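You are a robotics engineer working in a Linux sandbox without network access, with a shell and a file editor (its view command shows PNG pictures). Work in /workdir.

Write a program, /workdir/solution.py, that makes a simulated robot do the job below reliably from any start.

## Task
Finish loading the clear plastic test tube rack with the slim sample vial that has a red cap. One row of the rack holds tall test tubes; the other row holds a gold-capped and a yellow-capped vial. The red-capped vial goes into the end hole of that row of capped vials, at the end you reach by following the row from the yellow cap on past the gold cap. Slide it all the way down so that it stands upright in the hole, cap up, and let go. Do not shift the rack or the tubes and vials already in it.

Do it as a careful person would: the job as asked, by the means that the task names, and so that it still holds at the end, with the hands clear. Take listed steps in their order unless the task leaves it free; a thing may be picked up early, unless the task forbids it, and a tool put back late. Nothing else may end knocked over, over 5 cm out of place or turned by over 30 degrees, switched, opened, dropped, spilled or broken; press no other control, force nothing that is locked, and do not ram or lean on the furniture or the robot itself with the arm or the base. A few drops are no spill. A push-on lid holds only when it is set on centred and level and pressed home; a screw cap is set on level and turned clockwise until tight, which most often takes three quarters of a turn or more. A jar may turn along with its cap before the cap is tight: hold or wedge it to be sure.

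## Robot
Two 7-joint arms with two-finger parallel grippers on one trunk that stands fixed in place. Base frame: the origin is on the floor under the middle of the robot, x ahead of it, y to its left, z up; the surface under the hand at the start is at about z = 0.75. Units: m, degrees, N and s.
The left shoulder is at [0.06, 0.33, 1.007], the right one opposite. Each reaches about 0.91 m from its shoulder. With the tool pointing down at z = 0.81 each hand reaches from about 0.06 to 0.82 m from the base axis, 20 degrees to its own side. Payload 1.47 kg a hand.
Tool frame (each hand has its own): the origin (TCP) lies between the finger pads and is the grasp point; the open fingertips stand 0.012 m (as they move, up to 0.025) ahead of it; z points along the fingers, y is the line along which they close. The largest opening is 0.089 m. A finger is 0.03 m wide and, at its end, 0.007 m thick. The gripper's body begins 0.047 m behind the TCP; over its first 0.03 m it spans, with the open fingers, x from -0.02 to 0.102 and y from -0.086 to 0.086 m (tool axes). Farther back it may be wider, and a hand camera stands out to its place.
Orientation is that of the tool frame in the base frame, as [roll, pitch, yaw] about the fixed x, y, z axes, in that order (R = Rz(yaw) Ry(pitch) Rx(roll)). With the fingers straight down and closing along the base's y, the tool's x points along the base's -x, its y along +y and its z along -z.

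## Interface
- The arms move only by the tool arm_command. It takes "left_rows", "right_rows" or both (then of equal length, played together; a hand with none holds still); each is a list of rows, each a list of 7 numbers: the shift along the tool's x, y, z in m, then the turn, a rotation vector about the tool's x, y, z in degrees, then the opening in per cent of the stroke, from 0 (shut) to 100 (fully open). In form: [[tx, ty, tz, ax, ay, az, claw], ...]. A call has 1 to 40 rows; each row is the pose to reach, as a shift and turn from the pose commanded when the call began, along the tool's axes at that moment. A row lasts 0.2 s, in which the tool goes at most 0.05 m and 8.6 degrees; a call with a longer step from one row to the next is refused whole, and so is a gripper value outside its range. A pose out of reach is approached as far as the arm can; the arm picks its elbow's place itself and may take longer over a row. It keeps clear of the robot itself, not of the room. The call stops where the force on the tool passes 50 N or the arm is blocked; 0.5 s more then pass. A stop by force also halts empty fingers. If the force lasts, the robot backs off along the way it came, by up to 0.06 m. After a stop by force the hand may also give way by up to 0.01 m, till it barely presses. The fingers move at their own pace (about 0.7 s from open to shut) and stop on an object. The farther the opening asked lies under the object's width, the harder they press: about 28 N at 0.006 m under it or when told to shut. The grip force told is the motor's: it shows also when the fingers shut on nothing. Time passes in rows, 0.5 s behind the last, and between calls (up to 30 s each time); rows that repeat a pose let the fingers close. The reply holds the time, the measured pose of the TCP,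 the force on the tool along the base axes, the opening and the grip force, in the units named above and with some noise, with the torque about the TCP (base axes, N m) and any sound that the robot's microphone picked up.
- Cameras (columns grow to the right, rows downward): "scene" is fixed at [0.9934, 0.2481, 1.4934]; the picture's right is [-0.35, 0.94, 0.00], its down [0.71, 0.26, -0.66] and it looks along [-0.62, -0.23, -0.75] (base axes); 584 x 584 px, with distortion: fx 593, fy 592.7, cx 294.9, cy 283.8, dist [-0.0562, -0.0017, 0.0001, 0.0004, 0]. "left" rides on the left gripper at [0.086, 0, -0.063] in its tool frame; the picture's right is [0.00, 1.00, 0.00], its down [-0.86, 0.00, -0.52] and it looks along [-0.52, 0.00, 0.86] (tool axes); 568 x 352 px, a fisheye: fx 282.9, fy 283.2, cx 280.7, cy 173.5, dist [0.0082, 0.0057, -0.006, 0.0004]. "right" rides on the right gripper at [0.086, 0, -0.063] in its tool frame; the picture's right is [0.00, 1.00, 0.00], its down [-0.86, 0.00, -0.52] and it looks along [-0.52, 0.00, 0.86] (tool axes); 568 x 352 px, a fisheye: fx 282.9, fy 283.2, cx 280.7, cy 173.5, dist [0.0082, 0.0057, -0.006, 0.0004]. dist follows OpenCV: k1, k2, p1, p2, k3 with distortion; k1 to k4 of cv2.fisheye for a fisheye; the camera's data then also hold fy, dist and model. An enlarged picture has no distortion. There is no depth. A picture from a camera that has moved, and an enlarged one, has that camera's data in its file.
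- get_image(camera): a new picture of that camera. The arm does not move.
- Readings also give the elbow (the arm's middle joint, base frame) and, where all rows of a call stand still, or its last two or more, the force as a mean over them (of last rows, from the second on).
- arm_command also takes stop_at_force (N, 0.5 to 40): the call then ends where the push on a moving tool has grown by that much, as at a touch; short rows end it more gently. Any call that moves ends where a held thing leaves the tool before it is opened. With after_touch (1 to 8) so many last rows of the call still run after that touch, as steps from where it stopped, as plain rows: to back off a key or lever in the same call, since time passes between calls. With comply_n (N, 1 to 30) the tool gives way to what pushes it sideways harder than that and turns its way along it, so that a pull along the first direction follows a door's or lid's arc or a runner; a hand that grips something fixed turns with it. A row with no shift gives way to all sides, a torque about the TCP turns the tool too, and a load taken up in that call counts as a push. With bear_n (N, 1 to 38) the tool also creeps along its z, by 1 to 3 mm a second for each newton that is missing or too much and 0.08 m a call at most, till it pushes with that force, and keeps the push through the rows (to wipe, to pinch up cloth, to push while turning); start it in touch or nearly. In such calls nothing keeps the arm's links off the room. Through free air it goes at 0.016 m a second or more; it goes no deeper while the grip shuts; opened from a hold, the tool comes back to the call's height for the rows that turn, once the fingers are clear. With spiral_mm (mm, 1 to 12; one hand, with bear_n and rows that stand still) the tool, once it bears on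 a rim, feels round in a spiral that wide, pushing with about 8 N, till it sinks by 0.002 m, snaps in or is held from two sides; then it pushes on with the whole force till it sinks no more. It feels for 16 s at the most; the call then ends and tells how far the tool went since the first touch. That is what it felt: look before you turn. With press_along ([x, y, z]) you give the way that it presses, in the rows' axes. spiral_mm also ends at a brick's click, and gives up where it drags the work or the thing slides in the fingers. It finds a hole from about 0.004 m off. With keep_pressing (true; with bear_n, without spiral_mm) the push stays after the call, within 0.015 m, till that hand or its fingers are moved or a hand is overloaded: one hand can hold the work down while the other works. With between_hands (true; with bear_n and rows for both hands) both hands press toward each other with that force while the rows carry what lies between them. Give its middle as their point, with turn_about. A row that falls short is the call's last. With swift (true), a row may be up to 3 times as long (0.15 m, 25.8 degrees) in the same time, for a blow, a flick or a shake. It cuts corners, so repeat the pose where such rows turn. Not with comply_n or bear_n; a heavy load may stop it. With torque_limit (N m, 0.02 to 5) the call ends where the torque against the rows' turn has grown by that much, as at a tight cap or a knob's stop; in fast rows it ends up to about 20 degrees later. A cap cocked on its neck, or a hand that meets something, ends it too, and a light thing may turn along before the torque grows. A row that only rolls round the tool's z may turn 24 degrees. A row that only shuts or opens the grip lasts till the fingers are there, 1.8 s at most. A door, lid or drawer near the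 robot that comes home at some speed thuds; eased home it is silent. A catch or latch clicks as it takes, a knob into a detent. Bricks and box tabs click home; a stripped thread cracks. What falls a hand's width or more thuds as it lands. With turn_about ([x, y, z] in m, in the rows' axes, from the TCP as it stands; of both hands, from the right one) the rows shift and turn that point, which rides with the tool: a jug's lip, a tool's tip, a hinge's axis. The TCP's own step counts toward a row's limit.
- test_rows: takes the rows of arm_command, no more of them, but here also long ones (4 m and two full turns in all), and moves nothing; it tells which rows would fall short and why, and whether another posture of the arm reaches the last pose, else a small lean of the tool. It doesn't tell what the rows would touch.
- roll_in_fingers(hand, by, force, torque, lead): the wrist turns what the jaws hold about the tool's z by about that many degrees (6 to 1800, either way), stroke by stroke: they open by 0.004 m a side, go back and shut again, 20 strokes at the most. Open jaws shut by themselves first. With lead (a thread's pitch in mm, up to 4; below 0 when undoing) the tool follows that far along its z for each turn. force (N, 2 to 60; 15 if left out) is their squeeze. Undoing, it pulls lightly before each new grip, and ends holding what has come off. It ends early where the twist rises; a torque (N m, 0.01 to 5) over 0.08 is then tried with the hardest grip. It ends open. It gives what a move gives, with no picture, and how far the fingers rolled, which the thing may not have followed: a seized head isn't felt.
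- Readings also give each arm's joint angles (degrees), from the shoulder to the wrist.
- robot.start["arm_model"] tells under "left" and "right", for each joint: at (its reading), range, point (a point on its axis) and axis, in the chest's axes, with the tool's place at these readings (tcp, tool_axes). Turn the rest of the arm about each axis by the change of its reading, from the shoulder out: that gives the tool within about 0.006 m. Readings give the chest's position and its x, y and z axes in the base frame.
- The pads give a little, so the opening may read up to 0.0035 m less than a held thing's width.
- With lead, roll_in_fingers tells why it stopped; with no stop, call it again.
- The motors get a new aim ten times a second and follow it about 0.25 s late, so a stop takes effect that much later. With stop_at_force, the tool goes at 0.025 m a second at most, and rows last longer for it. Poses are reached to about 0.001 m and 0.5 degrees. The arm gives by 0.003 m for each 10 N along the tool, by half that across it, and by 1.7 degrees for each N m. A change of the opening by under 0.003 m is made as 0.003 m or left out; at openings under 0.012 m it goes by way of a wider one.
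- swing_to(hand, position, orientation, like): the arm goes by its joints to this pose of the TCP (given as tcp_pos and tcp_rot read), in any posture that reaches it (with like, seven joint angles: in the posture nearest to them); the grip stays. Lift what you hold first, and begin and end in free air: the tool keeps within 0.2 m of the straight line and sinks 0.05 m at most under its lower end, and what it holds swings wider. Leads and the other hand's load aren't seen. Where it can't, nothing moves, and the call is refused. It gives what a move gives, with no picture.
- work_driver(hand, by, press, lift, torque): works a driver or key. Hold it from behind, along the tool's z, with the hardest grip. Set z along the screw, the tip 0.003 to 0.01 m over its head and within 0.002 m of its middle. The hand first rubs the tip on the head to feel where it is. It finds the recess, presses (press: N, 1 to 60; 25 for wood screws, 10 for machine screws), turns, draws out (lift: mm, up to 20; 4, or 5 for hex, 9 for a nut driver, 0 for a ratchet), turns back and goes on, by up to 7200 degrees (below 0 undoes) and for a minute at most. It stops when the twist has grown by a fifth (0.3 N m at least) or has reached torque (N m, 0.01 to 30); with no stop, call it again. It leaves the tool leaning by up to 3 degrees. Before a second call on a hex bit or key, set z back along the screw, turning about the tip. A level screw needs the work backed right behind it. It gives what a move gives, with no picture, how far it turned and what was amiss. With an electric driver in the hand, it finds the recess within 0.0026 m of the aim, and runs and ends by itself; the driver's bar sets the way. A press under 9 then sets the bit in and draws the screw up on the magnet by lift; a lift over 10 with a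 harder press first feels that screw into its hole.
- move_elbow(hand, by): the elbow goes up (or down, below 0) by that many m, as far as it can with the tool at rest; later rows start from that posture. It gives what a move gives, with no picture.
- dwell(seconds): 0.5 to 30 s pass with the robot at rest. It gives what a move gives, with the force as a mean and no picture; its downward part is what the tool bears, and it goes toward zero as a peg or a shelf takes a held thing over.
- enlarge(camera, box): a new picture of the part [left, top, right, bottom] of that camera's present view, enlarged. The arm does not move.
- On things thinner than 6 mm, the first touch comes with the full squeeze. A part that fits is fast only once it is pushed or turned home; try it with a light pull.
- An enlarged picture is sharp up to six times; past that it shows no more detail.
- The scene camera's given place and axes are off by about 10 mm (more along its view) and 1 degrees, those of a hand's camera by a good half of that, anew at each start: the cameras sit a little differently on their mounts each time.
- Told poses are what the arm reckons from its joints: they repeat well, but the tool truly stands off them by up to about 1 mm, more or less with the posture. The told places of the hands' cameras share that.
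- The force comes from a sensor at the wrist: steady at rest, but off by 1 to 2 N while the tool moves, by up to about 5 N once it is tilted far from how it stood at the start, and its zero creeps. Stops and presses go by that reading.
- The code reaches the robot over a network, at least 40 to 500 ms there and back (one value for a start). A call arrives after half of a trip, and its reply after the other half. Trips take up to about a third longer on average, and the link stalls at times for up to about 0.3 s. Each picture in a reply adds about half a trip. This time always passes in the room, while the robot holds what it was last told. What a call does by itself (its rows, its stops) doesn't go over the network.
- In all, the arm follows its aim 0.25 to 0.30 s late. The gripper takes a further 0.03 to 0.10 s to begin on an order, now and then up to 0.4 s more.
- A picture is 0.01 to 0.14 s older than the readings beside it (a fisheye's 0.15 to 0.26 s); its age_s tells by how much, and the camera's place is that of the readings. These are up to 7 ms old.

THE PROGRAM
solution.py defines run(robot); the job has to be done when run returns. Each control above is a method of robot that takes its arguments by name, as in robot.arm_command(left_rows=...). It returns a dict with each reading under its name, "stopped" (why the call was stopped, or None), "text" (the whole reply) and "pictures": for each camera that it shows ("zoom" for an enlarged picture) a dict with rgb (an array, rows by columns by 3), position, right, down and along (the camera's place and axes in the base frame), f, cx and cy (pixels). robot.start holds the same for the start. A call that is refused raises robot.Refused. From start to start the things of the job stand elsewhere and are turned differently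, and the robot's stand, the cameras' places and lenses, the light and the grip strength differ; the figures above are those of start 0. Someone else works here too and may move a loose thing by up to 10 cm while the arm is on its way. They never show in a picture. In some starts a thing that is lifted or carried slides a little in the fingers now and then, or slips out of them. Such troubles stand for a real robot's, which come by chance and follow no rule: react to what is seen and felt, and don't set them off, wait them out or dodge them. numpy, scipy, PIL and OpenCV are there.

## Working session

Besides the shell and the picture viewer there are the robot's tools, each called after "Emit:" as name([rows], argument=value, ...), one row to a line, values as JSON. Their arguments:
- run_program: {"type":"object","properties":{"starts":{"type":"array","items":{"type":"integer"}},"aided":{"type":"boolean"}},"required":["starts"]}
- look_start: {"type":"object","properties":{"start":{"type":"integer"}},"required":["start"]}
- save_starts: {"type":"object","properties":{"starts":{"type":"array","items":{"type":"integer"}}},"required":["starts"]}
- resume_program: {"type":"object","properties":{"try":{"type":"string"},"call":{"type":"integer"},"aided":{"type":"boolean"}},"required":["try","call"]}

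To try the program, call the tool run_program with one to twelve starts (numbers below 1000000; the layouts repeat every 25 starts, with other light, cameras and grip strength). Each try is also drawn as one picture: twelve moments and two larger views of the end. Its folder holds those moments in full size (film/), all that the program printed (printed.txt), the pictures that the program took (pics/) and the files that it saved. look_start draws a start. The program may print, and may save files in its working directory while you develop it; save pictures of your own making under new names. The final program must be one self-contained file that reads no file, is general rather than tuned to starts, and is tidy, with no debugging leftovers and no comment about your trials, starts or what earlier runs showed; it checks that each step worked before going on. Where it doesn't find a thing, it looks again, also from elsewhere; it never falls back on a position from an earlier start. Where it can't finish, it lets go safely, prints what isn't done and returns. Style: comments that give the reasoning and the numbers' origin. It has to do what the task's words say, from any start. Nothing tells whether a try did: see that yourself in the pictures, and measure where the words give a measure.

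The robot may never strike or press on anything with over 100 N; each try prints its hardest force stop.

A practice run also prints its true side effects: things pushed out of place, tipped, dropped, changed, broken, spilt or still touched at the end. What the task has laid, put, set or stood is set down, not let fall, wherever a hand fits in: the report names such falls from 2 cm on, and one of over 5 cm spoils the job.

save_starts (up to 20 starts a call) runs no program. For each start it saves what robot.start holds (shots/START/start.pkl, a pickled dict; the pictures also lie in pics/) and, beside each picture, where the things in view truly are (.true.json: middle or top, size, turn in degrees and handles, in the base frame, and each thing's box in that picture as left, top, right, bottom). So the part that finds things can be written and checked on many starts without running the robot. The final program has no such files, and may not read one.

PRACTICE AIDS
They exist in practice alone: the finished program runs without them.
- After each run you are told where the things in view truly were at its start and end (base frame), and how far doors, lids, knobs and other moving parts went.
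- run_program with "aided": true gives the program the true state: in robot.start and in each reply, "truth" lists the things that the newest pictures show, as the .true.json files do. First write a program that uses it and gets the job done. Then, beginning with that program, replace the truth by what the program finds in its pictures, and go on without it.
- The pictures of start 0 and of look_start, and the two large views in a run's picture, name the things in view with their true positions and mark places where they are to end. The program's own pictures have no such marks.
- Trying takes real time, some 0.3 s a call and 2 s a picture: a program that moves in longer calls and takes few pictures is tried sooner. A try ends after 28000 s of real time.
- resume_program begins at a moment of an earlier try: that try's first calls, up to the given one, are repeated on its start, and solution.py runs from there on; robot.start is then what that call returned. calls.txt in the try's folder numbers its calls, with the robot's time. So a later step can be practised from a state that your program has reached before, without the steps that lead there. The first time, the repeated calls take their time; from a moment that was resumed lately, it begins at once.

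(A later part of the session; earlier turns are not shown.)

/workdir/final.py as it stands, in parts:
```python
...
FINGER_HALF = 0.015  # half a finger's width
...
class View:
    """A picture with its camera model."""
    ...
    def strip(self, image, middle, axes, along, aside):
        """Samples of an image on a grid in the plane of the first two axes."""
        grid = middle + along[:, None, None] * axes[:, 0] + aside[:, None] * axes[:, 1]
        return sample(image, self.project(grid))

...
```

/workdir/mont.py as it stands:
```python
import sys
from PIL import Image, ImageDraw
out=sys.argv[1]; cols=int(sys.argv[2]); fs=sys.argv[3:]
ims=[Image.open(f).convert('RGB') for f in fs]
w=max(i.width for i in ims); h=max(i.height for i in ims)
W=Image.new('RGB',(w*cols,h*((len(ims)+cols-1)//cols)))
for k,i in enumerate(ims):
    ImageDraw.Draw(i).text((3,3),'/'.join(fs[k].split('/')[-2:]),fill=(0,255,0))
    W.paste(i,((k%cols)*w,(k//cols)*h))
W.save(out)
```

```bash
            if np.linalg.norm(lead - SHOULDER) < 0.9 and self.hover(lead):
                for place, _ in red_spots(self.look("right")):
                    cap = self.measure_cap(place)
                    if cap and (np.linalg.norm((cap.place - lead)[:2]) < 0.05 or self.hover(cap.place)):
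                        self.last_seen = cap.place
                        return cap
        raise GiveUp("the vial is nowhere to be seen standing or lying flat on the table")

    def confirm(self, cap, within):
        """Measure the cap again: it is better seen from nearer by, and someone may have moved it."""
        seen = self.measure_cap(cap.place)
        if seen is None or seen.lying != cap.lying or np.linalg.norm((seen.place - cap.place)[:2]) > within:
            raise Retry("the vial is not where it was")
        return seen

    def seated(self, cap):
        """In the hole the cap can lean 5 mm off the axis; on the middle plate it would be 30 mm higher."""
        if cap is None or cap.lying:
            return False
        off = cap.place - self.rack.seat - CAP_Z * UP
        return np.linalg.norm(off[:2]) < 0.008 and abs(off[2]) < 0.006

    # Taking the vial

    def pick_heading(self, cap):
        """The easiest heading square to the cap's flats at which the gripper's body misses the tubes."""
        tubes = self.rack.world(self.rack.rims[:, :3]) - cap.place

        def clearance(heading):
            # Under the rims' height the hand takes up 0.03 m ahead, 0.15 behind and 0.08 to the sides.
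            ahead, aside, _ = (tubes @ level(heading)).T
            return min(np.max([ahead - 0.03, -0.15 - ahead, abs(aside) - 0.08], 0).min(), 0)

        easy = easy_heading(cap.place)
        return max(easy + wrap(cap.yaw - easy, 90) + np.array([0, 90, -90]), key=clearance)

    def shut(self):
        self.arm.grip(0.022)  # nearly, at first, so that the pads meet the cap slowly
        self.arm.grip(0)
        if not self.arm.holding:
            raise Retry("the fingers did not shut on the cap")

    def pick(self, cap):
        """Take the standing vial by its cap, looking again at each step down."""
        arm = self.arm
        arm.grip(0.05)
        heading = self.pick_heading(cap)
        # At 0.045 the fingertips are still over the cap; from there on they pass it with 18 mm to spare.
        for height, options in ((0.12, {}), (0.045, {"stop_at_force": 4}), (0, {"stop_at_force": 4})):
            heading += wrap(cap.yaw - heading, 90)
            axes = hand_axes(heading, TILT)
            arm.go(np.r_[cap.place[:2], TABLE_Z + CAP_Z + height] - axes @ GRASP_POINT, axes, **options)
            cap = self.confirm(cap, 0.01 if height else 0.002)
        self.shut()
        self.home = np.r_[cap.place[:2], TABLE_Z]
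        # The vial still stands on the table, so this picture shows how the cap looks when it is upright.
        view = self.zoom(cap.place, 0.02)
        left = -arm.pose[1][:, 1]
        ahead = unit(np.cross(left, UP))
        axes = np.column_stack([ahead, left, np.cross(ahead, left)])
        top = cap.place + CAP_HALF[2] * UP
        marks = cap_marks(view, top, axes)
        if marks is None:
            raise Retry("the cap does not show between the fingers")
        self.grasp = (top - view.place) @ view.axes, view.axes.T @ axes, marks
        self.check_hold(view)
        self.lift(heading)

    def pick_lying(self, cap):
        """Take a lying vial by its cap and bring it upright over the place where it stood."""
        arm = self.arm
        cap = self.confirm(cap, 0.01)
        heading = lying_heading(self.zoom(cap.place, 0.08), cap)
        place = np.r_[cap.place[:2], TABLE_Z + CAP_HALF[0]]
        # Leaning 20 degrees toward the foot, the hand need not go fully level to stand the vial up.
        axes = hand_axes(heading, -20)
        corner = axes @ [-FINGER_HALF, 0, FINGER_TIP]  # the fingertips' lowest point
        tcp = place - corner + level(heading) @ [-0.008, 0, 0]
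        arm.grip(0.03)
        if not arm.swing(np.r_[tcp[:2], TRAVEL_Z], axes):
            raise Retry("the hand cannot turn to the lying vial")
        arm.go(tcp + 0.02 * UP, stop_at_force=4)
        # Feel for the table and back off by 3 mm, since the fingertips advance as they shut.
        arm.move(tcp - 0.012 * UP, step=0.002, stop_at_force=TOUCH)
        if arm.place[2] > tcp[2]:
            raise Retry("something is in the way of the fingers")
        arm.go(arm.place + 0.003 * UP)
        self.shut()
        up = level(heading)[:, 0]
        self.vial = (place - CAP_Z * up - arm.place) @ arm.axes, up @ arm.axes
        home = np.r_[place[:2], TABLE_Z] if self.home is None else self.home
        self.way = [(home + 2 * CARRY, easy_heading(home))]
        self.last_seen = home
        arm.go(np.r_[arm.place[:2], TRAVEL_Z + 0.05])
        if not arm.swing(*self.pose_for(*self.way[0])):
            raise Retry("the vial could not be turned upright")

    # Holding the vial

    @property
    def foot(self):
        place, axes = self.arm.pose
        return place + axes @ self.vial[0]

    def check_hold(self, view=None):
        """Measure where the vial now is in the fingers."""
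        place, tool = self.arm.pose
        view = view or self.zoom(self.foot + tool @ self.vial[1] * CAP_Z, 0.02)
        top, axes, first = view.place + view.axes @ self.grasp[0], view.axes @ self.grasp[1], self.grasp[2]
        marks = cap_marks(view, top, axes) if self.arm.holding else None
        if marks is None:
            raise Retry("the cap is no longer between the fingers")
        ahead, rise, lean = slide_of(marks, first, ((view.place - top) @ axes)[[0, 2]])
        up = axes @ [np.sin(lean), 0, np.cos(lean)]
        foot = top + axes @ [ahead, first[2:].mean(), rise] - (CAP_Z + CAP_HALF[2]) * up
        self.vial = (foot - place) @ tool, up @ tool
        # Beyond this the cap nears the pads' ends, and the hand's lean would bring it close to the tubes.
        if abs(lean) > np.radians(8) or np.hypot(ahead, rise) > 0.01:
            raise Retry("the vial has slid in the fingers")

    def pose_for(self, foot, heading):
        """The tool's pose that has the held vial upright with its foot at a place."""
        held_foot, up = self.vial
        axes = hand_axes(heading, np.degrees(np.arctan2(up[0], -up[2])))
        return foot - axes @ held_foot, axes

    def carry(self, foot, heading, **options):
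        self.last_seen = foot
        self.arm.go(*self.pose_for(foot, heading), **options)
        self.way.append((foot, heading))

    def lift(self, heading):
        self.way = [(self.home + CARRY, heading)]
        self.arm.go(self.arm.place + CARRY)
        self.check_hold()

    def lower(self, floor, heading):
        """Lower the vial till it touches something: briskly to 4 mm over a floor, then at 5 mm a second."""
        if self.arm.move(*self.pose_for(floor + 0.004 * UP, heading), step=0.005, stop_at_force=TOUCH):
            self.arm.move(self.arm.place - 0.016 * UP, step=0.001, stop_at_force=TOUCH)

    def insert(self):
        """Carry the vial to the hole and slide it down till it stands on the floor."""
        # The hand comes from beyond the row's end, where its body is clear of the tall tubes, turned
        # toward the arm's own direction by as much as that allows.
        inward = bearing(self.rack.origin - self.rack.seat)
        heading = inward + np.clip(wrap(bearing(self.rack.seat - SHOULDER) - inward), -41, 41)
        # It stops short of the rack to see that this is still there, and turns only then: turning
        # nearer to the shoulder would flip the wrist into a posture with less reach.
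        short = self.rack.seat + level(heading) @ [-0.11, 0, 0] + CARRY
        self.carry(short, min(self.way[-1][1], bearing(short - SHOULDER) - 45))
        self.carry(short, heading)
        self.check_hold()
        self.check_rack()
        self.carry(self.rack.seat + CARRY, heading)
        for _ in range(3):
            self.carry(self.rack.seat + (DEPTH + 0.015) * UP, heading, step=0.01)
            self.check_rack()
            self.check_hold()
            # The last correction is made while the foot is still over the top plate.
            if self.arm.move(*self.pose_for(self.rack.seat + (DEPTH + 0.005) * UP, heading),
                             step=0.005, stop_at_force=TOUCH):
                self.lower(self.rack.seat, heading)
            self.check_hold()
            # The plates are 29 mm apart, so a touch within 5 mm of the floor's height is the floor.
            if abs(self.foot[2] - self.rack.seat[2]) < 0.005:
                self.way = []
                return
            self.arm.go(self.arm.place + (self.rack.seat[2] + DEPTH + 0.015 - self.foot[2]) * UP, step=0.01)
        raise Retry("the vial does not go down the hole")

    def free_hand(self):
        """Set a vial that is still aloft down where it came from, let go, and rise to travel height."""
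        arm = self.arm
        if arm.holding and self.way:
            for foot, heading in reversed(self.way):
                self.last_seen = foot
                arm.go(*self.pose_for(foot, heading))
            self.lower(np.r_[foot[:2], TABLE_Z], heading)
            if arm.holding and self.foot[2] > TABLE_Z + 0.015:
                raise Retry("something is under the vial")
        self.way = []
        if arm.place[2] < TRAVEL_Z - 0.01:
            if arm.claw == 0:
                arm.grip(0.024)  # 5 mm off the cap on each side, and still clear of the next tube
            arm.go(arm.place - 0.05 * arm.axes[:, 2] + 0.03 * UP, step=0.01)
            arm.go(np.r_[arm.place[:2], TRAVEL_Z])

    def attempt(self):
        """Go on from whatever state things are in; tell whether the vial is then seen in its hole."""
        self.free_hand()
        if self.rack is None:
            self.survey()
        self.arm.grip(0.05)
        cap = self.find_cap()
        if cap.lying:
            self.pick_lying(cap)
            return False
        if not self.seated(cap):
            self.pick(cap)
            self.insert()
            self.free_hand()
        self.check_rack()
        return self.seated(self.measure_cap(self.rack.seat + CAP_Z * UP))

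    def do(self):
        if not Arm(self.robot, "left").move(LEFT_REST, step=0.045):
            print("The left arm did not get all the way aside.")  # the right arm keeps clear of it anyway
        self.last_seen = next((place for place, _ in red_spots(View(self.lens))), None)
        for _ in range(ROUNDS):
            try:
                if self.attempt():
                    return
            except Retry as why:
                print(f"Beginning again: {why}.")
        raise GiveUp(f"{ROUNDS} attempts were not enough")


def run(robot):
    job = Job(robot)
    try:
        job.do()
        print("Done: the red-capped vial stands in the end hole, and the rack is where it was.")
    except (GiveUp, robot.Refused) as why:
        print(f"Not done: the red-capped vial is not in its hole; {why}.")
        try:
            job.free_hand()
        except (Retry, robot.Refused) as why:
            print(f"The hand is not clear and keeps what it holds: {why}.")
E
cat > dev.py <<'E'


# ---- development harness
import pickle, traceback
np.set_printoptions(precision=2, suppress=True, linewidth=220)
_L = {"log": [], "truth": {}, "lines": []}
def _say(*a):
    _L["lines"].append(" ".join(f"{x:.3f}" if isinstance(x, float) else str(x) for x in a))
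class _Proxy:
    def __init__(s, robot):
        s._r = robot; s.start = robot.start; s.Refused = robot.Refused
    def __getattr__(s, n):
        def f(**k):
            try: o = getattr(s._r, n)(**k)
            except s._r.Refused as e:
                _say("  REFUSED", n, str(e)[:300]); raise
            _L["log"].append((n, k, dict(o)))
            if "right_tcp_pos" in o and n != "get_image":
                extra = o["text"].split("1.0]]")[-1].strip()[:200]
                _say("  #%d" % len(_L["log"]), n[:5], o["t"], o["right_tcp_pos"], np.round(o["right_joint angles"]).astype(int), o["right_force"], o["right_gripper_width"], (o["stopped"] or "")[:90], "" if o["stopped"] else extra)
            return o
        return f
def _wrap(owner, name, show):
    f = owner[name] if isinstance(owner, dict) else getattr(owner, name)
    def g(*a, **k):
        r = f(*a, **k); _say(name, len(_L["log"]), *show(r, *a)); return r
    if isinstance(owner, dict): owner[name] = g
    else: setattr(owner, name, g)
_G = globals()
_wrap(_G, "sight_fingers", lambda r, *a: [(r[1] - r[0]) * 1000])
_wrap(_G, "calibrate", lambda r, *a: [r[0][:3] * 1000, np.degrees(r[0][3:]), r[2]])
_wrap(_G, "fit_cap", lambda r, *a: [None] if r is None else [r.place * 1000, r.yaw, r.lying])
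_wrap(_G, "cap_marks", lambda r, *a: [None] if r is None else [r * 1000])
_wrap(_G, "slide_of", lambda r, *a: [r * [1000, 1000, 57.3]])
_wrap(_G, "lying_heading", lambda r, *a: [r])
_wrap(Job, "check_rack", lambda r, j: [j.rack.seat * 1000])
_wrap(Job, "lower", lambda r, j, floor, h: [(j.foot - floor) * 1000])
_wrap(Job, "seated", lambda r, j, c: [r, None if c is None else (c.place - j.rack.seat - CAP_Z * UP) * 1000])
_run = run
def run(robot):
    try: _run(_Proxy(robot))
    except Exception: print(traceback.format_exc()[-700:])
    finally:
        open("notes.txt", "w").write("\n".join(_L["lines"]) + "\n")
        pickle.dump((dict(robot.start), _L["log"]), open("log.pkl", "wb"))
E
cat final.py dev.py > solution.py && python -c "import solution" && awk 'length>110' final.py | wc -l; wc -l final.py; df -h /workdir | tail -1
```

```text
0
963 final.py
/dev/vda        252G  2.4G   79G   3% /
```

Emit:
run_program(starts=[1014,101,108,102])

```text
start 1014: the program ran to its end; ended at 168 s after 101 calls; force stops 0; side effects: none; picture: runs/010_start1014/film.png
truly, at the start (base frame, m): red-capped sample vial middle [0.388, -0.066, 0.789], turned -154.0 degrees; front left rack hole top [0.774, -0.01, 0.757], turned 86.0 degrees; square sample cap middle [0.388, -0.066, 0.831], turned -154.0 degrees; test tube middle [0.753, 0.117, 0.832], turned 90.0 degrees; test tube middle [0.752, 0.092, 0.832], turned 90.0 degrees; test tube middle [0.75, 0.067, 0.832], turned 90.0 degrees; test tube middle [0.748, 0.042, 0.832], turned 90.0 degrees; test tube middle [0.746, 0.017, 0.832], turned 90.0 degrees; toner cap middle [0.751, -0.314, 0.918], turned 178.0 degrees; square sample cap middle [0.781, 0.09, 0.842], turned 86.0 degrees; wide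 sample cap middle [0.777, 0.04, 0.82], turned 90.0 degrees; white wiping cloth middle [0.625, 0.37, 0.754], its own corners [[0.688, 0.314, 0.754], [0.67, 0.442, 0.754], [0.561, 0.427, 0.754], [0.579, 0.298, 0.755]], 100% lying open; test tube rack middle [0.763, 0.054, 0.786], turned 86.0 degrees; large storage basket middle [0.626, 0.432, 0.83], turned 89.0 degrees; yellow-capped sample vial middle [0.781, 0.09, 0.798], turned 86.0 degrees; gold-capped sample vial middle [0.777, 0.04, 0.787], turned 90.0 degrees
truly, at the end (base frame, m): red-capped sample vial middle [0.388, -0.066, 0.789], turned -154.0 degrees; front left rack hole top [0.774, -0.01, 0.757], turned 86.0 degrees; test tube middle [0.748, 0.042, 0.832], turned 90.0 degrees; test tube middle [0.75, 0.067, 0.832], turned 90.0 degrees; test tube middle [0.746, 0.017, 0.832], turned 90.0 degrees; square sample cap middle [0.781, 0.09, 0.842], turned 86.0 degrees; test tube middle [0.752, 0.092, 0.832], turned 90.0 degrees; wide sample cap middle [0.777, 0.04, 0.82], turned 90.0 degrees; test tube middle [0.753, 0.117, 0.832], turned 90.0 degrees; dropper cap middle [0.816, -0.015, 0.804], turned 120.0 degrees; dropper cap middle [0.797, -0.05, 0.806], turned 125.0 degrees; yellow-capped sample vial middle [0.781, 0.09, 0.798], turned 86.0 degrees; test tube rack middle [0.763, 0.054, 0.786], turned 86.0 degrees; gold-capped sample vial middle [0.777, 0.04, 0.787], turned 90.0 degrees; dropper bottle middle [0.816, -0.015, 0.783], turned 120.0 degrees; dropper bottle middle [0.797, -0.05, 0.785], turned 125.0 degrees
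Beginning again: the views of the rack do not agree, or do not show which hole is meant.
Beginning again: the views of the rack do not agree, or do not show which hole is meant.
Beginning again: the views of the rack do not agree, or do not show which hole is meant.
Beginning again: the views of the rack do not agree, or do not show which hole is meant.
Beginning again: the views of the rack do not agree, or do not show which hole is meant.
Beginning again: the views of the rack do not agree, or do not show which hole is meant.
Beginning again: the views of the rack do not agree, or do not show which hole is meant.
Beginning again: the views of the rack do not agree, or do not show which hole is meant.
Beginning again: the views of the rack do not agree, or do not show which hole is meant.
Beginning again: the views of the rack do not agree, or do not show which hole is meant.
Not done: the red-capped vial is not in its hole; 10 attempts were not enough.

start 101: the program ran to its end; ended at 70 s after 44 calls; force stops 0; side effects: none; picture: runs/010_start101/film.png
truly, at the start (base frame, m): red-capped sample vial middle [0.372, -0.048, 0.789], turned -155.0 degrees; front left rack hole top [0.724, 0.04, 0.757], turned 86.0 degrees; square sample cap middle [0.372, -0.048, 0.831], turned -155.0 degrees; test tube middle [0.703, 0.167, 0.832], turned 90.0 degrees; test tube middle [0.702, 0.142, 0.832], turned 90.0 degrees; test tube middle [0.7, 0.117, 0.832], turned 90.0 degrees; test tube middle [0.698, 0.092, 0.832], turned 90.0 degrees; test tube middle [0.696, 0.067, 0.832], turned 90.0 degrees; square sample cap middle [0.731, 0.14, 0.842], turned 86.0 degrees; wide sample cap middle [0.727, 0.09, 0.82], turned 90.0 degrees; toner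 cap middle [0.701, -0.264, 0.918], turned 178.0 degrees; yellow-capped sample vial middle [0.731, 0.14, 0.798], turned 86.0 degrees; test tube rack middle [0.713, 0.104, 0.786], turned 86.0 degrees; gold-capped sample vial middle [0.727, 0.09, 0.787], turned 90.0 degrees; large storage basket middle [0.576, 0.482, 0.83], turned 89.0 degrees; white wiping cloth middle [0.575, 0.42, 0.754], its own corners [[0.638, 0.363, 0.754], [0.621, 0.492, 0.754], [0.512, 0.477, 0.754], [0.53, 0.348, 0.755]], 100% lying open
truly, at the end (base frame, m): red-capped sample vial middle [0.723, 0.041, 0.796], turned -45.0 degrees; front left rack hole top [0.724, 0.04, 0.757], turned 86.0 degrees; square sample cap middle [0.723, 0.041, 0.838], turned -45.0 degrees; test tube middle [0.696, 0.067, 0.832], turned 90.0 degrees; test tube middle [0.698, 0.092, 0.832], turned 90.0 degrees; dropper cap middle [0.746, -0.001, 0.806], turned 125.0 degrees; wide sample cap middle [0.727, 0.09, 0.82], turned 90.0 degrees; dropper cap middle [0.766, 0.034, 0.804], turned 120.0 degrees; test tube middle [0.7, 0.117, 0.832], turned 90.0 degrees; square sample cap middle [0.731, 0.14, 0.842], turned 86.0 degrees; test tube middle [0.702, 0.142, 0.832], turned 90.0 degrees; test tube middle [0.703, 0.167, 0.832], turned 90.0 degrees; dropper bottle middle [0.746, -0.001, 0.785], turned 125.0 degrees; gold-capped sample vial middle [0.727, 0.09, 0.787], turned 90.0 degrees; test tube rack middle [0.714, 0.104, 0.786], turned 86.0 degrees; dropper bottle middle [0.766, 0.034, 0.783], turned 120.0 degrees
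Done: the red-capped vial stands in the end hole, and the rack is where it was.

start 108: the program ran to its end; ended at 101 s after 70 calls; force stops 0; side effects: none; picture: runs/010_start108/film.png
truly, at the start (base frame, m): red-capped sample vial middle [0.449, -0.041, 0.789], turned -85.0 degrees; front left rack hole top [0.724, 0.04, 0.757], turned 86.0 degrees; square sample cap middle [0.449, -0.041, 0.831], turned -85.0 degrees; test tube middle [0.702, 0.142, 0.832], turned 90.0 degrees; test tube middle [0.703, 0.167, 0.832], turned 90.0 degrees; test tube middle [0.7, 0.117, 0.832], turned 90.0 degrees; test tube middle [0.698, 0.092, 0.832], turned 90.0 degrees; test tube middle [0.696, 0.067, 0.832], turned 90.0 degrees; square sample cap middle [0.731, 0.14, 0.842], turned 86.0 degrees; wide sample cap middle [0.727, 0.09, 0.82], turned 90.0 degrees; test tube rack middle [0.713, 0.104, 0.786], turned 86.0 degrees; yellow-capped sample vial middle [0.731, 0.14, 0.798], turned 86.0 degrees; toner cap middle [0.701, -0.264, 0.918], turned 178.0 degrees; gold-capped sample vial middle [0.727, 0.09, 0.787], turned 90.0 degrees; white wiping cloth middle [0.575, 0.42, 0.754], its own corners [[0.638, 0.364, 0.754], [0.62, 0.492, 0.754], [0.511, 0.477, 0.754], [0.529, 0.348, 0.755]], 100% lying open; large storage basket middle [0.576, 0.482, 0.83], turned 89.0 degrees
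truly, at the end (base frame, m): red-capped sample vial middle [0.722, 0.043, 0.796], turned -44.0 degrees; front left rack hole top [0.724, 0.04, 0.757], turned 86.0 degrees; square sample cap middle [0.722, 0.043, 0.838], turned -44.0 degrees; test tube middle [0.696, 0.067, 0.832], turned 90.0 degrees; test tube middle [0.698, 0.092, 0.832], turned 90.0 degrees; dropper cap middle [0.747, 0.0, 0.806], turned 125.0 degrees; wide sample cap middle [0.727, 0.09, 0.82], turned 90.0 degrees; dropper cap middle [0.766, 0.035, 0.804], turned 120.0 degrees; test tube middle [0.7, 0.117, 0.832], turned 90.0 degrees; square sample cap middle [0.731, 0.14, 0.842], turned 86.0 degrees; test tube middle [0.702, 0.142, 0.832], turned 90.0 degrees; test tube middle [0.703, 0.167, 0.832], turned 90.0 degrees; gold-capped sample vial middle [0.727, 0.09, 0.787], turned 90.0 degrees; dropper bottle middle [0.747, 0.0, 0.785], turned 125.0 degrees; test tube rack middle [0.713, 0.104, 0.786], turned 86.0 degrees; dropper bottle middle [0.766, 0.035, 0.783], turned 120.0 degrees
Beginning again: the vial has slid in the fingers.
Done: the red-capped vial stands in the end hole, and the rack is where it was.

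start 102: the program ran to its end; ended at 137 s after 82 calls; force stops 0; side effects: none; picture: runs/010_start102/film.png
truly, at the start (base frame, m): red-capped sample vial middle [0.381, -0.04, 0.789], turned 136.0 degrees; front left rack hole top [0.724, 0.04, 0.757], turned 86.0 degrees; square sample cap middle [0.381, -0.04, 0.831], turned 136.0 degrees; test tube middle [0.703, 0.167, 0.832], turned 90.0 degrees; test tube middle [0.702, 0.142, 0.832], turned 90.0 degrees; test tube middle [0.7, 0.117, 0.832], turned 90.0 degrees; test tube middle [0.698, 0.092, 0.832], turned 90.0 degrees; test tube middle [0.696, 0.067, 0.832], turned 90.0 degrees; square sample cap middle [0.731, 0.14, 0.842], turned 86.0 degrees; wide sample cap middle [0.727, 0.09, 0.82], turned 90.0 degrees; test tube rack middle [0.713, 0.104, 0.786], turned 86.0 degrees; yellow-capped sample vial middle [0.731, 0.14, 0.798], turned 86.0 degrees; white wiping cloth middle [0.575, 0.42, 0.754], its own corners [[0.638, 0.364, 0.754], [0.62, 0.492, 0.754], [0.511, 0.477, 0.754], [0.529, 0.348, 0.755]], 100% lying open; gold-capped sample vial middle [0.727, 0.09, 0.787], turned 90.0 degrees; large storage basket middle [0.576, 0.482, 0.83], turned 89.0 degrees; toner cap middle [0.701, -0.264, 0.918], turned 178.0 degrees
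truly, at the end (base frame, m): red-capped sample vial middle [0.724, 0.04, 0.796], turned -135.0 degrees; front left rack hole top [0.724, 0.04, 0.757], turned 86.0 degrees; square sample cap middle [0.724, 0.04, 0.838], turned -135.0 degrees; test tube middle [0.696, 0.067, 0.832], turned 90.0 degrees; dropper cap middle [0.747, 0.0, 0.806], turned 125.0 degrees; test tube middle [0.698, 0.092, 0.832], turned 90.0 degrees; dropper cap middle [0.766, 0.035, 0.804], turned 120.0 degrees; wide sample cap middle [0.727, 0.09, 0.82], turned 90.0 degrees; test tube middle [0.7, 0.117, 0.832], turned 90.0 degrees; square sample cap middle [0.731, 0.14, 0.842], turned 86.0 degrees; test tube middle [0.702, 0.142, 0.832], turned 90.0 degrees; test tube middle [0.703, 0.167, 0.832], turned 90.0 degrees; dropper bottle middle [0.747, 0.0, 0.785], turned 125.0 degrees; gold-capped sample vial middle [0.727, 0.09, 0.787], turned 90.0 degrees; dropper bottle middle [0.766, 0.035, 0.783], turned 120.0 degrees; test tube rack middle [0.713, 0.104, 0.786], turned 86.0 degrees
Beginning again: the rack is not where it was.
Done: the red-capped vial stands in the end hole, and the rack is where it was.
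```

```bash
cd /workdir && for s in 1014 101 108 102; do echo == $s; grep -v '^  #' runs/010_start$s/notes.txt | head -42 | cut -c1-150 | awk -v s=$s 's!=1014 || NR<7'; done; python mont.py pics/m1.png 4 $(for s in 1014 101 108 102; do ls runs/010_start$s/pics/*zoom.png | head -1; done) && python -c "
from PIL import Image; i=Image.open('pics/m1.png'); i.resize((i.width*2//3,i.height*2//3)).save('pics/m1.png')"
```

```text
== 1014
sight_fingers 3 [12.    0.01  0.01]
calibrate 11 [-10.73  -5.15   6.22] [-0.47  0.27 -1.16] 11.824
sight_fingers 13 [12.   -0.01  0.01]
calibrate 21 [-11.14  -3.21   4.59] [-0.54  0.26 -1.19] 11.978
sight_fingers 23 [11.9 -0.  -0. ]
calibrate 31 [-10.86  -4.57   4.46] [-0.52  0.2  -1.02] 12.137
== 101
sight_fingers 3 [8.2  0.01 0.01]
calibrate 11 [-7.14 -1.21  1.98] [-0.14 -0.45 -0.11] 2.960
fit_cap 15 [374.5  -46.24 827.76] 25.129 False
seated 15 False [-349.65  -91.24   -8.28]
fit_cap 18 [374.45 -47.53 827.34] 25.352 False
fit_cap 20 [374.57 -47.72 827.88] 25.301 False
fit_cap 22 [374.63 -47.57 827.28] 24.951 False
cap_marks 25 [-6.43 10.51 -6.55  5.8 ]
cap_marks 25 [-6.43 10.51 -6.55  5.8 ]
slide_of 25 [0. 0. 0.]
cap_marks 27 [-6.46 10.49 -6.58  5.7 ]
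slide_of 27 [0. 0. 0.]
cap_marks 30 [-6.5  10.45 -5.66  6.92]
slide_of 30 [0. 0. 0.]
check_rack 31 [721.57  44.89 754.64]
check_rack 34 [722.01  44.85 754.6 ]
cap_marks 35 [-6.48 10.45 -5.65  6.84]
slide_of 35 [0. 0. 0.]
lower 38 [ 0.36 -0.13 -0.17]
cap_marks 39 [-6.45 10.46 -5.61  6.95]
slide_of 39 [0. 0. 0.]
check_rack 43 [721.68  44.71 755.25]
fit_cap 44 [720.73  46.24 830.59] 45.147 False
seated 44 True [-0.95  1.53 -4.46]
== 108
sight_fingers 3 [ 3.8 -0.  -0. ]
calibrate 11 [-3.32  3.25  5.77] [-0.57 -0.1  -0.2 ] 3.055
fit_cap 15 [452.91 -39.05 829.49] 5.092 False
seated 15 False [-273.63  -82.7    -6.9 ]
fit_cap 18 [452.24 -37.34 830.55] 95.082 False
fit_cap 20 [452.45 -37.77 829.6 ] 4.978 False
fit_cap 22 [452.43 -37.69 829.08] 95.034 False
cap_marks 25 [-6.43 10.38 -7.15  4.83]
cap_marks 25 [-6.43 10.38 -7.15  4.83]
slide_of 25 [0. 0. 0.]
cap_marks 27 [-6.81 10.41 -7.62  4.8 ]
slide_of 27 [0.81 3.39 0.58]
cap_marks 30 [-6.87 10.35 -7.57  5.8 ]
slide_of 30 [3.2  9.89 4.4 ]
lower 34 [ 0.02 -0.08  9.35]
fit_cap 41 [458.25 -32.35 828.69] 94.923 False
seated 41 False [-268.29  -76.     -7.7 ]
fit_cap 44 [457.86 -31.67 830.23] 94.646 False
fit_cap 46 [457.94 -31.35 829.87] 4.746 False
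fit_cap 48 [458.08 -31.47 829.33] 4.722 False
cap_marks 51 [-6.62 10.13 -7.49  7.36]
cap_marks 51 [-6.62 10.13 -7.49  7.36]
slide_of 51 [0. 0. 0.]
cap_marks 53 [-6.6  10.15 -7.49  7.45]
slide_of 53 [0. 0. 0.]
cap_marks 56 [-6.63 10.11 -4.84  7.53]
slide_of 56 [0. 0. 0.]
check_rack 57 [725.18  44.07 756.  ]
check_rack 60 [725.27  43.51 756.16]
cap_marks 61 [-6.62 10.1  -7.84  7.58]
slide_of 61 [0. 0. 0.]
lower 64 [0.2  0.1  3.49]
cap_marks 65 [-6.62 10.1  -7.85  7.84]
slide_of 65 [0. 0. 0.]
check_rack 69 [725.44  43.47 755.11]
fit_cap 70 [724.17  46.02 832.86] 45.527 False
seated 70 True [-1.27  2.54 -2.05]
== 102
sight_fingers 3 [3.6 0.  0. ]
calibrate 11 [-3.35 -5.14  5.96] [ 0.2   0.03 -0.66] 3.946
fit_cap 15 [386.28 -36.57 826.56] -43.552 False
seated 15 False [-340.2   -83.12   -9.38]
fit_cap 18 [386.46 -36.39 826.13] 46.354 False
fit_cap 20 [387.13 -37.24 827.18] 46.427 False
fit_cap 22 [386.68 -36.65 827.07] 46.394 False
cap_marks 25 [-4.    9.65 -6.35  5.1 ]
cap_marks 25 [-4.    9.65 -6.35  5.1 ]
slide_of 25 [0. 0. 0.]
cap_marks 27 [-3.99  9.62 -5.55  6.5 ]
slide_of 27 [0. 0. 0.]
cap_marks 30 [-4.02 10.1  -5.25  5.7 ]
slide_of 30 [-2.   -4.03 -4.87]
lower 36 [ 0.65  0.67 -6.84]
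sight_fingers 41 [-3.5  0.  -0. ]
calibrate 49 [ 3.1  -2.59  2.51] [ 0.42  0.12 -0.01] 1.667
fit_cap 53 [382.71 -28.67 830.09] 47.035 False
seated 53 False [-341.95  -68.3    -7.05]
fit_cap 56 [382.32 -28.66 830.3 ] 46.623 False
fit_cap 58 [382.78 -28.78 830.79] 46.631 False
fit_cap 60 [382.6  -28.69 830.23] 46.846 False
cap_marks 63 [-6.46 11.19 -6.42  6.38]
cap_marks 63 [-6.46 11.19 -6.42  6.38]
slide_of 63 [0. 0. 0.]
cap_marks 65 [-6.46 11.19 -6.41  6.38]
slide_of 65 [0. 0. 0.]
cap_marks 68 [-6.5  11.15 -6.39  6.42]
slide_of 68 [0. 0. 0.]
check_rack 69 [726.19  39.88 758.52]
check_rack 72 [726.35  39.72 758.39]
cap_marks 73 [-6.46 11.17 -6.37  6.42]
slide_of 73 [0. 0. 0.]
lower 76 [ 0.58 -0.8  -0.46]
cap_marks 77 [-6.5  11.15 -6.39  6.42]
slide_of 77 [0. 0. 0.]
check_rack 81 [726.24  39.74 758.16]
fit_cap 82 [726.41  39.15 835.13] 45.095 False
seated 82 True [ 0.16 -0.59 -2.83]
```

View /workdir/pics/m1.png

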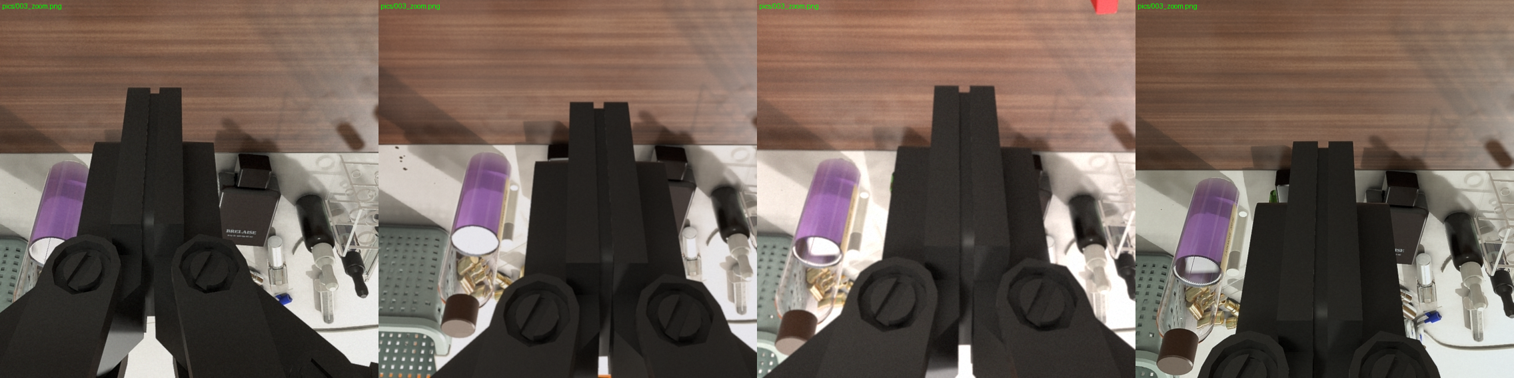

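```bash
cd /workdir && cat > u2.py <<'E'
import pickle,glob,sys
from final import *
from PIL import Image
np.set_printoptions(precision=2,suppress=True,linewidth=200)
def sight(view, place, axes):
    cell = 0.0001
    seam = place + FINGER_HALF * axes[:, 0]
    along, aside = np.arange(0.005, 0.04, 0.0005), np.arange(-250, 251) * cell
    image = view.strip(view.whiteness, seam, axes[:, [2, 1]], along, aside)
    slope = ndimage.gaussian_filter(image, (1, 2), order=(0, 1))
    middles, spans = np.arange(100, 401)[:, None], np.arange(45, 85)
    band = np.sqrt(np.maximum(-slope[:, middles - spans], 0) * np.maximum(slope[:, middles + spans], 0))
    band = ndimage.uniform_filter1d(band, 16, axis=0)
    i, j, k = np.unravel_index(band.argmax(), band.shape)
    m=middles[j,0]
    b2=band.copy(); b2[:,max(j-15,0):j+15]=0
    im=np.clip((image-3)*120,0,255).astype(np.uint8); im=cv2.cvtColor(cv2.resize(im,None,fx=1,fy=5),cv2.COLOR_GRAY2RGB)
    for x in (m-spans[k],m,m+spans[k]): cv2.line(im,(int(x),int(i*5-40)),(int(x),int(i*5+40)),(255,0,0))
    return along[i]*1000, aside[m]*1000, spans[k]/10, band.max(), b2.max(), im
ims=[]
for d in sorted(glob.glob(sys.argv[1])):
    st,log=pickle.load(open(d+'/log.pkl','rb'))
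    for i,(n,k,o) in enumerate(log):
        if n=='enlarge' and log[i-1][0]=='arm_command' and log[i-1][2]['right_gripper_width']<0.003:
            r=log[i-1][2]; axes=Rotation.from_euler('xyz',r['right_tcp_rot'],degrees=True).as_matrix()
            *x,im=sight(View(o['pictures']['zoom']),np.array(r['right_tcp_pos']),axes)
            print(d,i,np.array(x[:3]),np.round(x[3:],3))
            if i<25 or '1014' not in d: ims.append(im)
ims+= [ims[0]*0]*(-len(ims)%4)
Image.fromarray(np.vstack([np.hstack(ims[i:i+4]) for i in range(0,len(ims),4)])).resize((1336,233*len(ims)//4)).save('pics/m1.png')
E
python u2.py 'runs/010_*'
```

```text
runs/010_start101 2 [13.   4.3  8.2] [0.15 0.14]
runs/010_start1014 2 [23.5 -7.4  6. ] [0.14 0.11]
runs/010_start1014 12 [24.5 -3.8  5.9] [0.1  0.09]
runs/010_start1014 22 [25.  -3.7  5.9] [0.1  0.09]
runs/010_start1014 32 [24.  -3.9  5.9] [0.1  0.09]
runs/010_start1014 42 [24.5 -3.7  5.9] [0.1  0.09]
runs/010_start1014 52 [25.  -3.7  5.9] [0.1  0.09]
runs/010_start1014 62 [25.5 -3.7  5.9] [0.13 0.06]
runs/010_start1014 72 [24.5 -3.5  6. ] [0.1  0.09]
runs/010_start1014 82 [24.  -4.   5.9] [0.1  0.09]
runs/010_start1014 92 [25.  -3.9  5.9] [0.11 0.09]
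runs/010_start102 2 [ 5.  -2.   7.1] [0.18 0.05]
runs/010_start102 40 [10.  -3.5  6.1] [0.09 0.02]
runs/010_start108 2 [25.5  3.1  6.7] [0.13 0.07]
```

View /workdir/pics/m1.png

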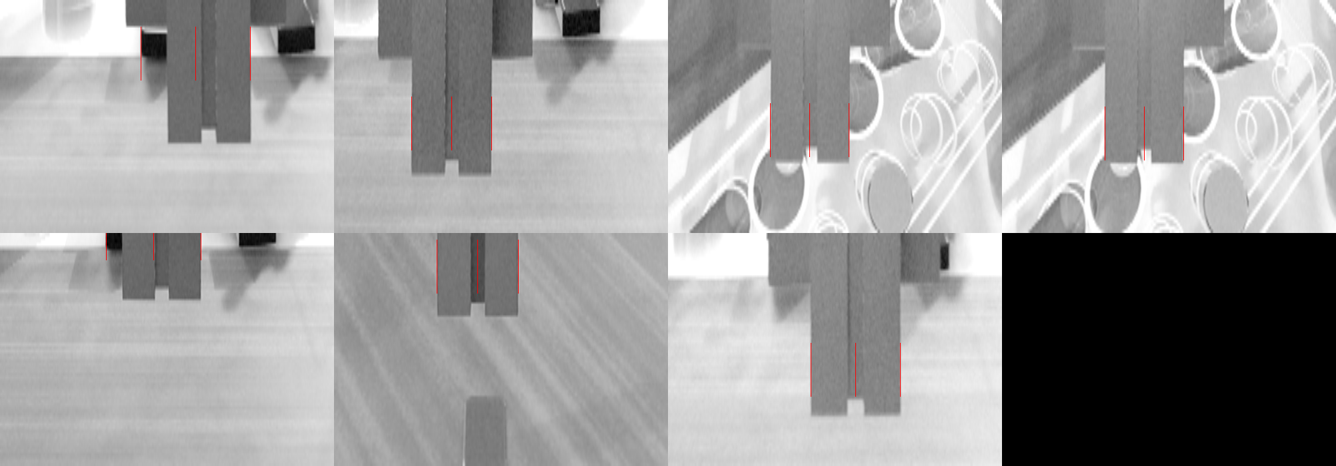

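```bash
cd /workdir && cat > u3.py <<'E'
import pickle,glob,sys
from final import *
np.set_printoptions(precision=4,suppress=True,linewidth=200)
for d in ['runs/010_start1014','runs/010_start102']:
    st,log=pickle.load(open(d+'/log.pkl','rb'))
    for i,(n,k,o) in enumerate(log[:45]):
        if n=='enlarge' and log[i-1][0]=='arm_command' and log[i-1][2]['right_gripper_width']<0.003 and i in(2,12,40):
            r=log[i-1][2]; axes=Rotation.from_euler('xyz',r['right_tcp_rot'],degrees=True).as_matrix()
            p=o['pictures']['zoom']
            print(d,i,k['box'],r['right_gripper_width'],r['right_tcp_rot'],(p['position']-np.array(r['right_tcp_pos']))@axes, np.array(p['along'])@axes,np.array(p['right'])@axes,p['f'],p['cx'],p['cy'],p.get('age_s'))
E
python u3.py; python mont.py pics/m1.png 4 runs/010_start1014/pics/003_zoom.png $(ls runs/010_start1014/pics/*zoom.png | sed -n 7p)  runs/010_start102/pics/003_zoom.png $(ls runs/010_start102/pics/*zoom.png | sed -n 15p); ls runs/010_start102/pics/*zoom.png | tr '\n' ' ' | sed 's/runs.010_start102.pics.//g'
```

```text
runs/010_start1014 2 [197, 157, 373, 333] 0.0 [180.0, 0.1, 180.0] [ 0.0861 -0.002  -0.0629] [-0.5183  0.0005  0.8553] [ 0.0008  1.     -0.0002] 787.3 268.8 49.5 0.19
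runs/010_start1014 12 [198, 169, 371, 342] 0.0 [176.0, -39.9, 35.7] [ 0.0851  0.0014 -0.0637] [-0.5172  0.0011  0.8559] [-0.      0.9999 -0.0013] 790.2 270.5 13.1 0.204
runs/010_start102 2 [189, 153, 367, 330] 0.0 [-179.9, 0.0, 179.9] [ 0.0847  0.0006 -0.0627] [-0.5176  0.0012  0.8557] [ 0.0012  1.     -0.0006] 781.4 293.0 63.2 0.163
runs/010_start102 40 [191, 165, 377, 352] 0.0 [-179.9, -30.2, -43.5] [ 0.0865 -0.0019 -0.0627] [-0.5162  0.0002  0.8565] [-0.      1.     -0.0002] 717.2 272.9 22.3 0.175
003_zoom.png 009_zoom.png 011_zoom.png 014_zoom.png 019_zoom.png 022_zoom.png 025_zoom.png 027_zoom.png 031_zoom.png 033_zoom.png 037_zoom.png 038_zoom.png 052_zoom.png 057_zoom.png 059_zoom.png 062_zoom.png 067_zoom.png 070_zoom.png 073_zoom.png 075_zoom.png 078_zoom.png 081_zoom.png 085_zoom.png 086_zoom.png 089_zoom.png 090_zoom.png 095_zoom.png 100_zoom.png 101_zoom.png 
```

```bash
cd /workdir && cat > u3.py <<'E'
import pickle,glob,sys
from final import *
np.set_printoptions(precision=2,suppress=True,linewidth=200)
for d in sorted(glob.glob('runs/009_*'))+sorted(glob.glob('runs/010_*')):
    st,log=pickle.load(open(d+'/log.pkl','rb'))
    r=st; A=[];B=[];P=[]
    for i,(n,k,o) in enumerate([('s',{},st)]+log):
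        if 'right_tcp_pos' in o: r=o
        for c,p in o.get('pictures',{}).items():
            if c in('right','zoom'):
                axes=Rotation.from_euler('xyz',r['right_tcp_rot'],degrees=True).as_matrix()
                A.append(np.hstack([axes,np.eye(3)])); B.append(p['position']-np.array(r['right_tcp_pos']))
    A=np.vstack(A);B=np.concatenate(B); x=np.linalg.lstsq(A,B,rcond=None)[0]
    al=Rotation.from_euler('xyz',st['left_tcp_rot'],degrees=True).as_matrix()
    print(d[5:],x*1000,'rms',np.std(A@x-B).round(5),'left',(st['pictures']['left']['position']-st['left_tcp_pos']-al@[.086,0,-.063])*1000,np.array(st['chest position'])*1000,st['chest axes'][0])
print(log[2][2].keys()); print(st.keys())
E
python u3.py
```

```text
009_start1014 [ 86.08  -0.06 -62.74  -0.11  -1.88   0.23] rms 0.00027 left [0.5  0.84 0.2 ] [  -0.1   -0.1 1007. ] [1.0, 0.0004, 0.0]
009_start2016 [ 86.21  -0.07 -63.68  -1.15   1.28  -0.65] rms 0.00025 left [ 0.3  -1.05  0.4 ] [   0.1    0.  1006.9] [1.0, 0.0, 0.0]
009_start3018 [ 86.12  -0.17 -62.96  -1.79   1.18  -0.18] rms 0.00028 left [ 0.4 -1.2  0.4] [  -0.1    0.1 1007. ] [1.0, 0.0, 0.0]
009_start4019 [ 86.02   0.03 -63.19  -0.54  -1.38  -0.19] rms 0.0002 left [0.51 0.65 0.45] [  -0.1   -0.1 1006.8] [1.0, 0.0004, 0.0]
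009_start5020 [ 87.78  -0.02 -63.74  -0.69   1.09  -1.52] rms 0.00024 left [-0.01 -0.84  0.15] [   0.    -0.1 1007. ] [1.0, 0.0004, 0.0]
009_start6021 [ 86.33  -0.07 -63.17  -0.09  -1.44  -0.25] rms 0.00024 left [0.4  0.75 0.1 ] [   0.    -0.  1006.9] [1.0, 0.0004, 0.0]
009_start77023 [ 85.95  -0.07 -62.54  -1.66  -0.62   0.5 ] rms 0.00023 left [ 0.8  -0.36  0.  ] [  -0.1    0.1 1007. ] [1.0, 0.0004, 0.0]
009_start880024 [ 86.15  -0.03 -63.44   1.    -2.11  -0.46] rms 0.00022 left [0.01 1.39 0.05] [  -0.1   -0.1 1007.1] [1.0, 0.0, 0.0]
010_start101 [ 85.91   0.   -62.76  -0.81   1.18   0.38] rms 0.00027 left [-0.2 -0.8  0.2] [  -0.   -0. 1007.] [1.0, 0.0, 0.0]
010_start1014 [ 86.31  -0.12 -63.64   0.18  -1.91  -0.67] rms 0.0003 left [0.5  0.84 0.2 ] [  -0.1   -0.1 1007. ] [1.0, 0.0004, 0.0]
010_start102 [ 86.24  -0.06 -63.28   1.57   1.    -0.34] rms 0.0003 left [-1.19  0.1   0.15] [  -0.1   -0.  1007. ] [1.0, 0.0004, 0.0]
010_start108 [ 86.31   0.   -63.37   1.16   1.38  -0.47] rms 0.00025 left [-1.2 -0.2  0.5] [   0.1    0.  1007. ] [1.0, 0.0004, 0.0]
dict_keys(['stopped', 'text', '2.77 times; it has an f, cx and cy of its own', 'pictures'])
dict_keys(['stopped', 'text', 't', 'left_tcp_pos', 'left_tcp_rot', 'left_force', 'left_ft_torque', 'left_gripper_width', 'left_gripper_force', 'left_joint angles', 'left_elbow', 'right_tcp_pos', 'right_tcp_rot', 'right_force', 'right_ft_torque', 'right_gripper_width', 'right_gripper_force', 'right_joint angles', 'right_elbow', 'chest position', 'chest axes', 'pictures', 'arm_model'])
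```

```bash
cd /workdir && cat > u3.py <<'E'
import pickle,glob,sys
from final import *
np.set_printoptions(precision=1,suppress=True,linewidth=200)
for d in ['runs/009_start3018','runs/010_start102']:
    st,log=pickle.load(open(d+'/log.pkl','rb'))
    r=st; last=''
    for i,(n,k,o) in enumerate([('s',{},st)]+log[:36]):
        if 'right_tcp_pos' in o: r=o
        for c,p in o.get('pictures',{}).items():
            if c in('right','zoom'):
                axes=Rotation.from_euler('xyz',r['right_tcp_rot'],degrees=True).as_matrix()
                print(i,n[:5],'after',last[:5],(p['position']-np.array(r['right_tcp_pos'])-axes@[.086,0,-.063])*1000,r['right_tcp_pos'])
        last=n
E
python u3.py
```

```text
0 s after  [-2.   1.2 -0.1] [0.346, -0.1831, 1.1117]
3 enlar after swing [-2.1  1.2  0.1] [0.6774, 0.0048, 1.0049]
5 enlar after swing [-1.2  1.5 -0.3] [0.6727, -0.0245, 1.0345]
7 enlar after swing [-2.2  1.4 -0.6] [0.664, 0.0329, 0.9976]
10 get_i after swing [-1.1  0.8 -0.1] [0.4052, -0.0987, 0.9938]
11 enlar after get_i [-1.   1.  -0.1] [0.4052, -0.0987, 0.9938]
13 enlar after swing [-1.5  1.3  0.1] [0.4069, -0.0989, 0.9641]
15 enlar after arm_c [-1.7  1.1  0.2] [0.4067, -0.0983, 0.8885]
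17 enlar after arm_c [-1.8  1.4  0.2] [0.4076, -0.0988, 0.8433]
20 enlar after arm_c [-1.8  1.2 -0. ] [0.4076, -0.0987, 0.8436]
22 enlar after arm_c [-1.9  1.4 -0. ] [0.407, -0.0986, 0.9446]
24 enlar after swing [-1.5  1.1 -0.6] [0.6331, -0.0973, 0.9604]
25 enlar after enlar [-1.5  1.1 -0.6] [0.6331, -0.0973, 0.9604]
28 enlar after arm_c [-2.1  1.5 -0.5] [0.7184, -0.0154, 0.9241]
29 enlar after enlar [-2.   1.4 -0.2] [0.7184, -0.0154, 0.9241]
33 enlar after arm_c [-1.8  1.2  0. ] [0.7192, -0.0155, 0.8508]
0 s after  [ 1.3  0.8 -0.2] [0.3642, -0.1437, 1.0893]
3 enlar after arm_c [ 1.3  0.6 -0.3] [0.3642, -0.1438, 1.0894]
7 enlar after swing [ 1.5  0.7 -0.3] [0.6841, 0.0613, 1.0067]
9 enlar after swing [1.8 1.2 0.1] [0.6776, 0.0223, 1.034]
11 enlar after swing [2.  0.8 0.2] [0.6648, 0.0881, 0.9999]
14 get_i after swing [1.6 1.4 0.2] [0.387, -0.0408, 0.9999]
15 enlar after get_i [1.7 1.6 0.3] [0.387, -0.0408, 0.9999]
18 enlar after arm_c [ 1.8  1.  -0.7] [0.3817, -0.0319, 0.9647]
20 enlar after arm_c [2.  0.6 0.1] [0.3817, -0.0319, 0.8886]
22 enlar after arm_c [1.7 0.8 0.4] [0.3826, -0.0329, 0.8431]
25 enlar after arm_c [1.7 0.8 0.3] [0.3827, -0.033, 0.8433]
27 enlar after arm_c [1.4 1.5 0.2] [0.3825, -0.0336, 0.9434]
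30 enlar after arm_c [1.5 0.8 0. ] [0.6464, -0.0352, 0.9516]
31 enlar after enlar [1.5 0.8 0. ] [0.6464, -0.0352, 0.9516]
```

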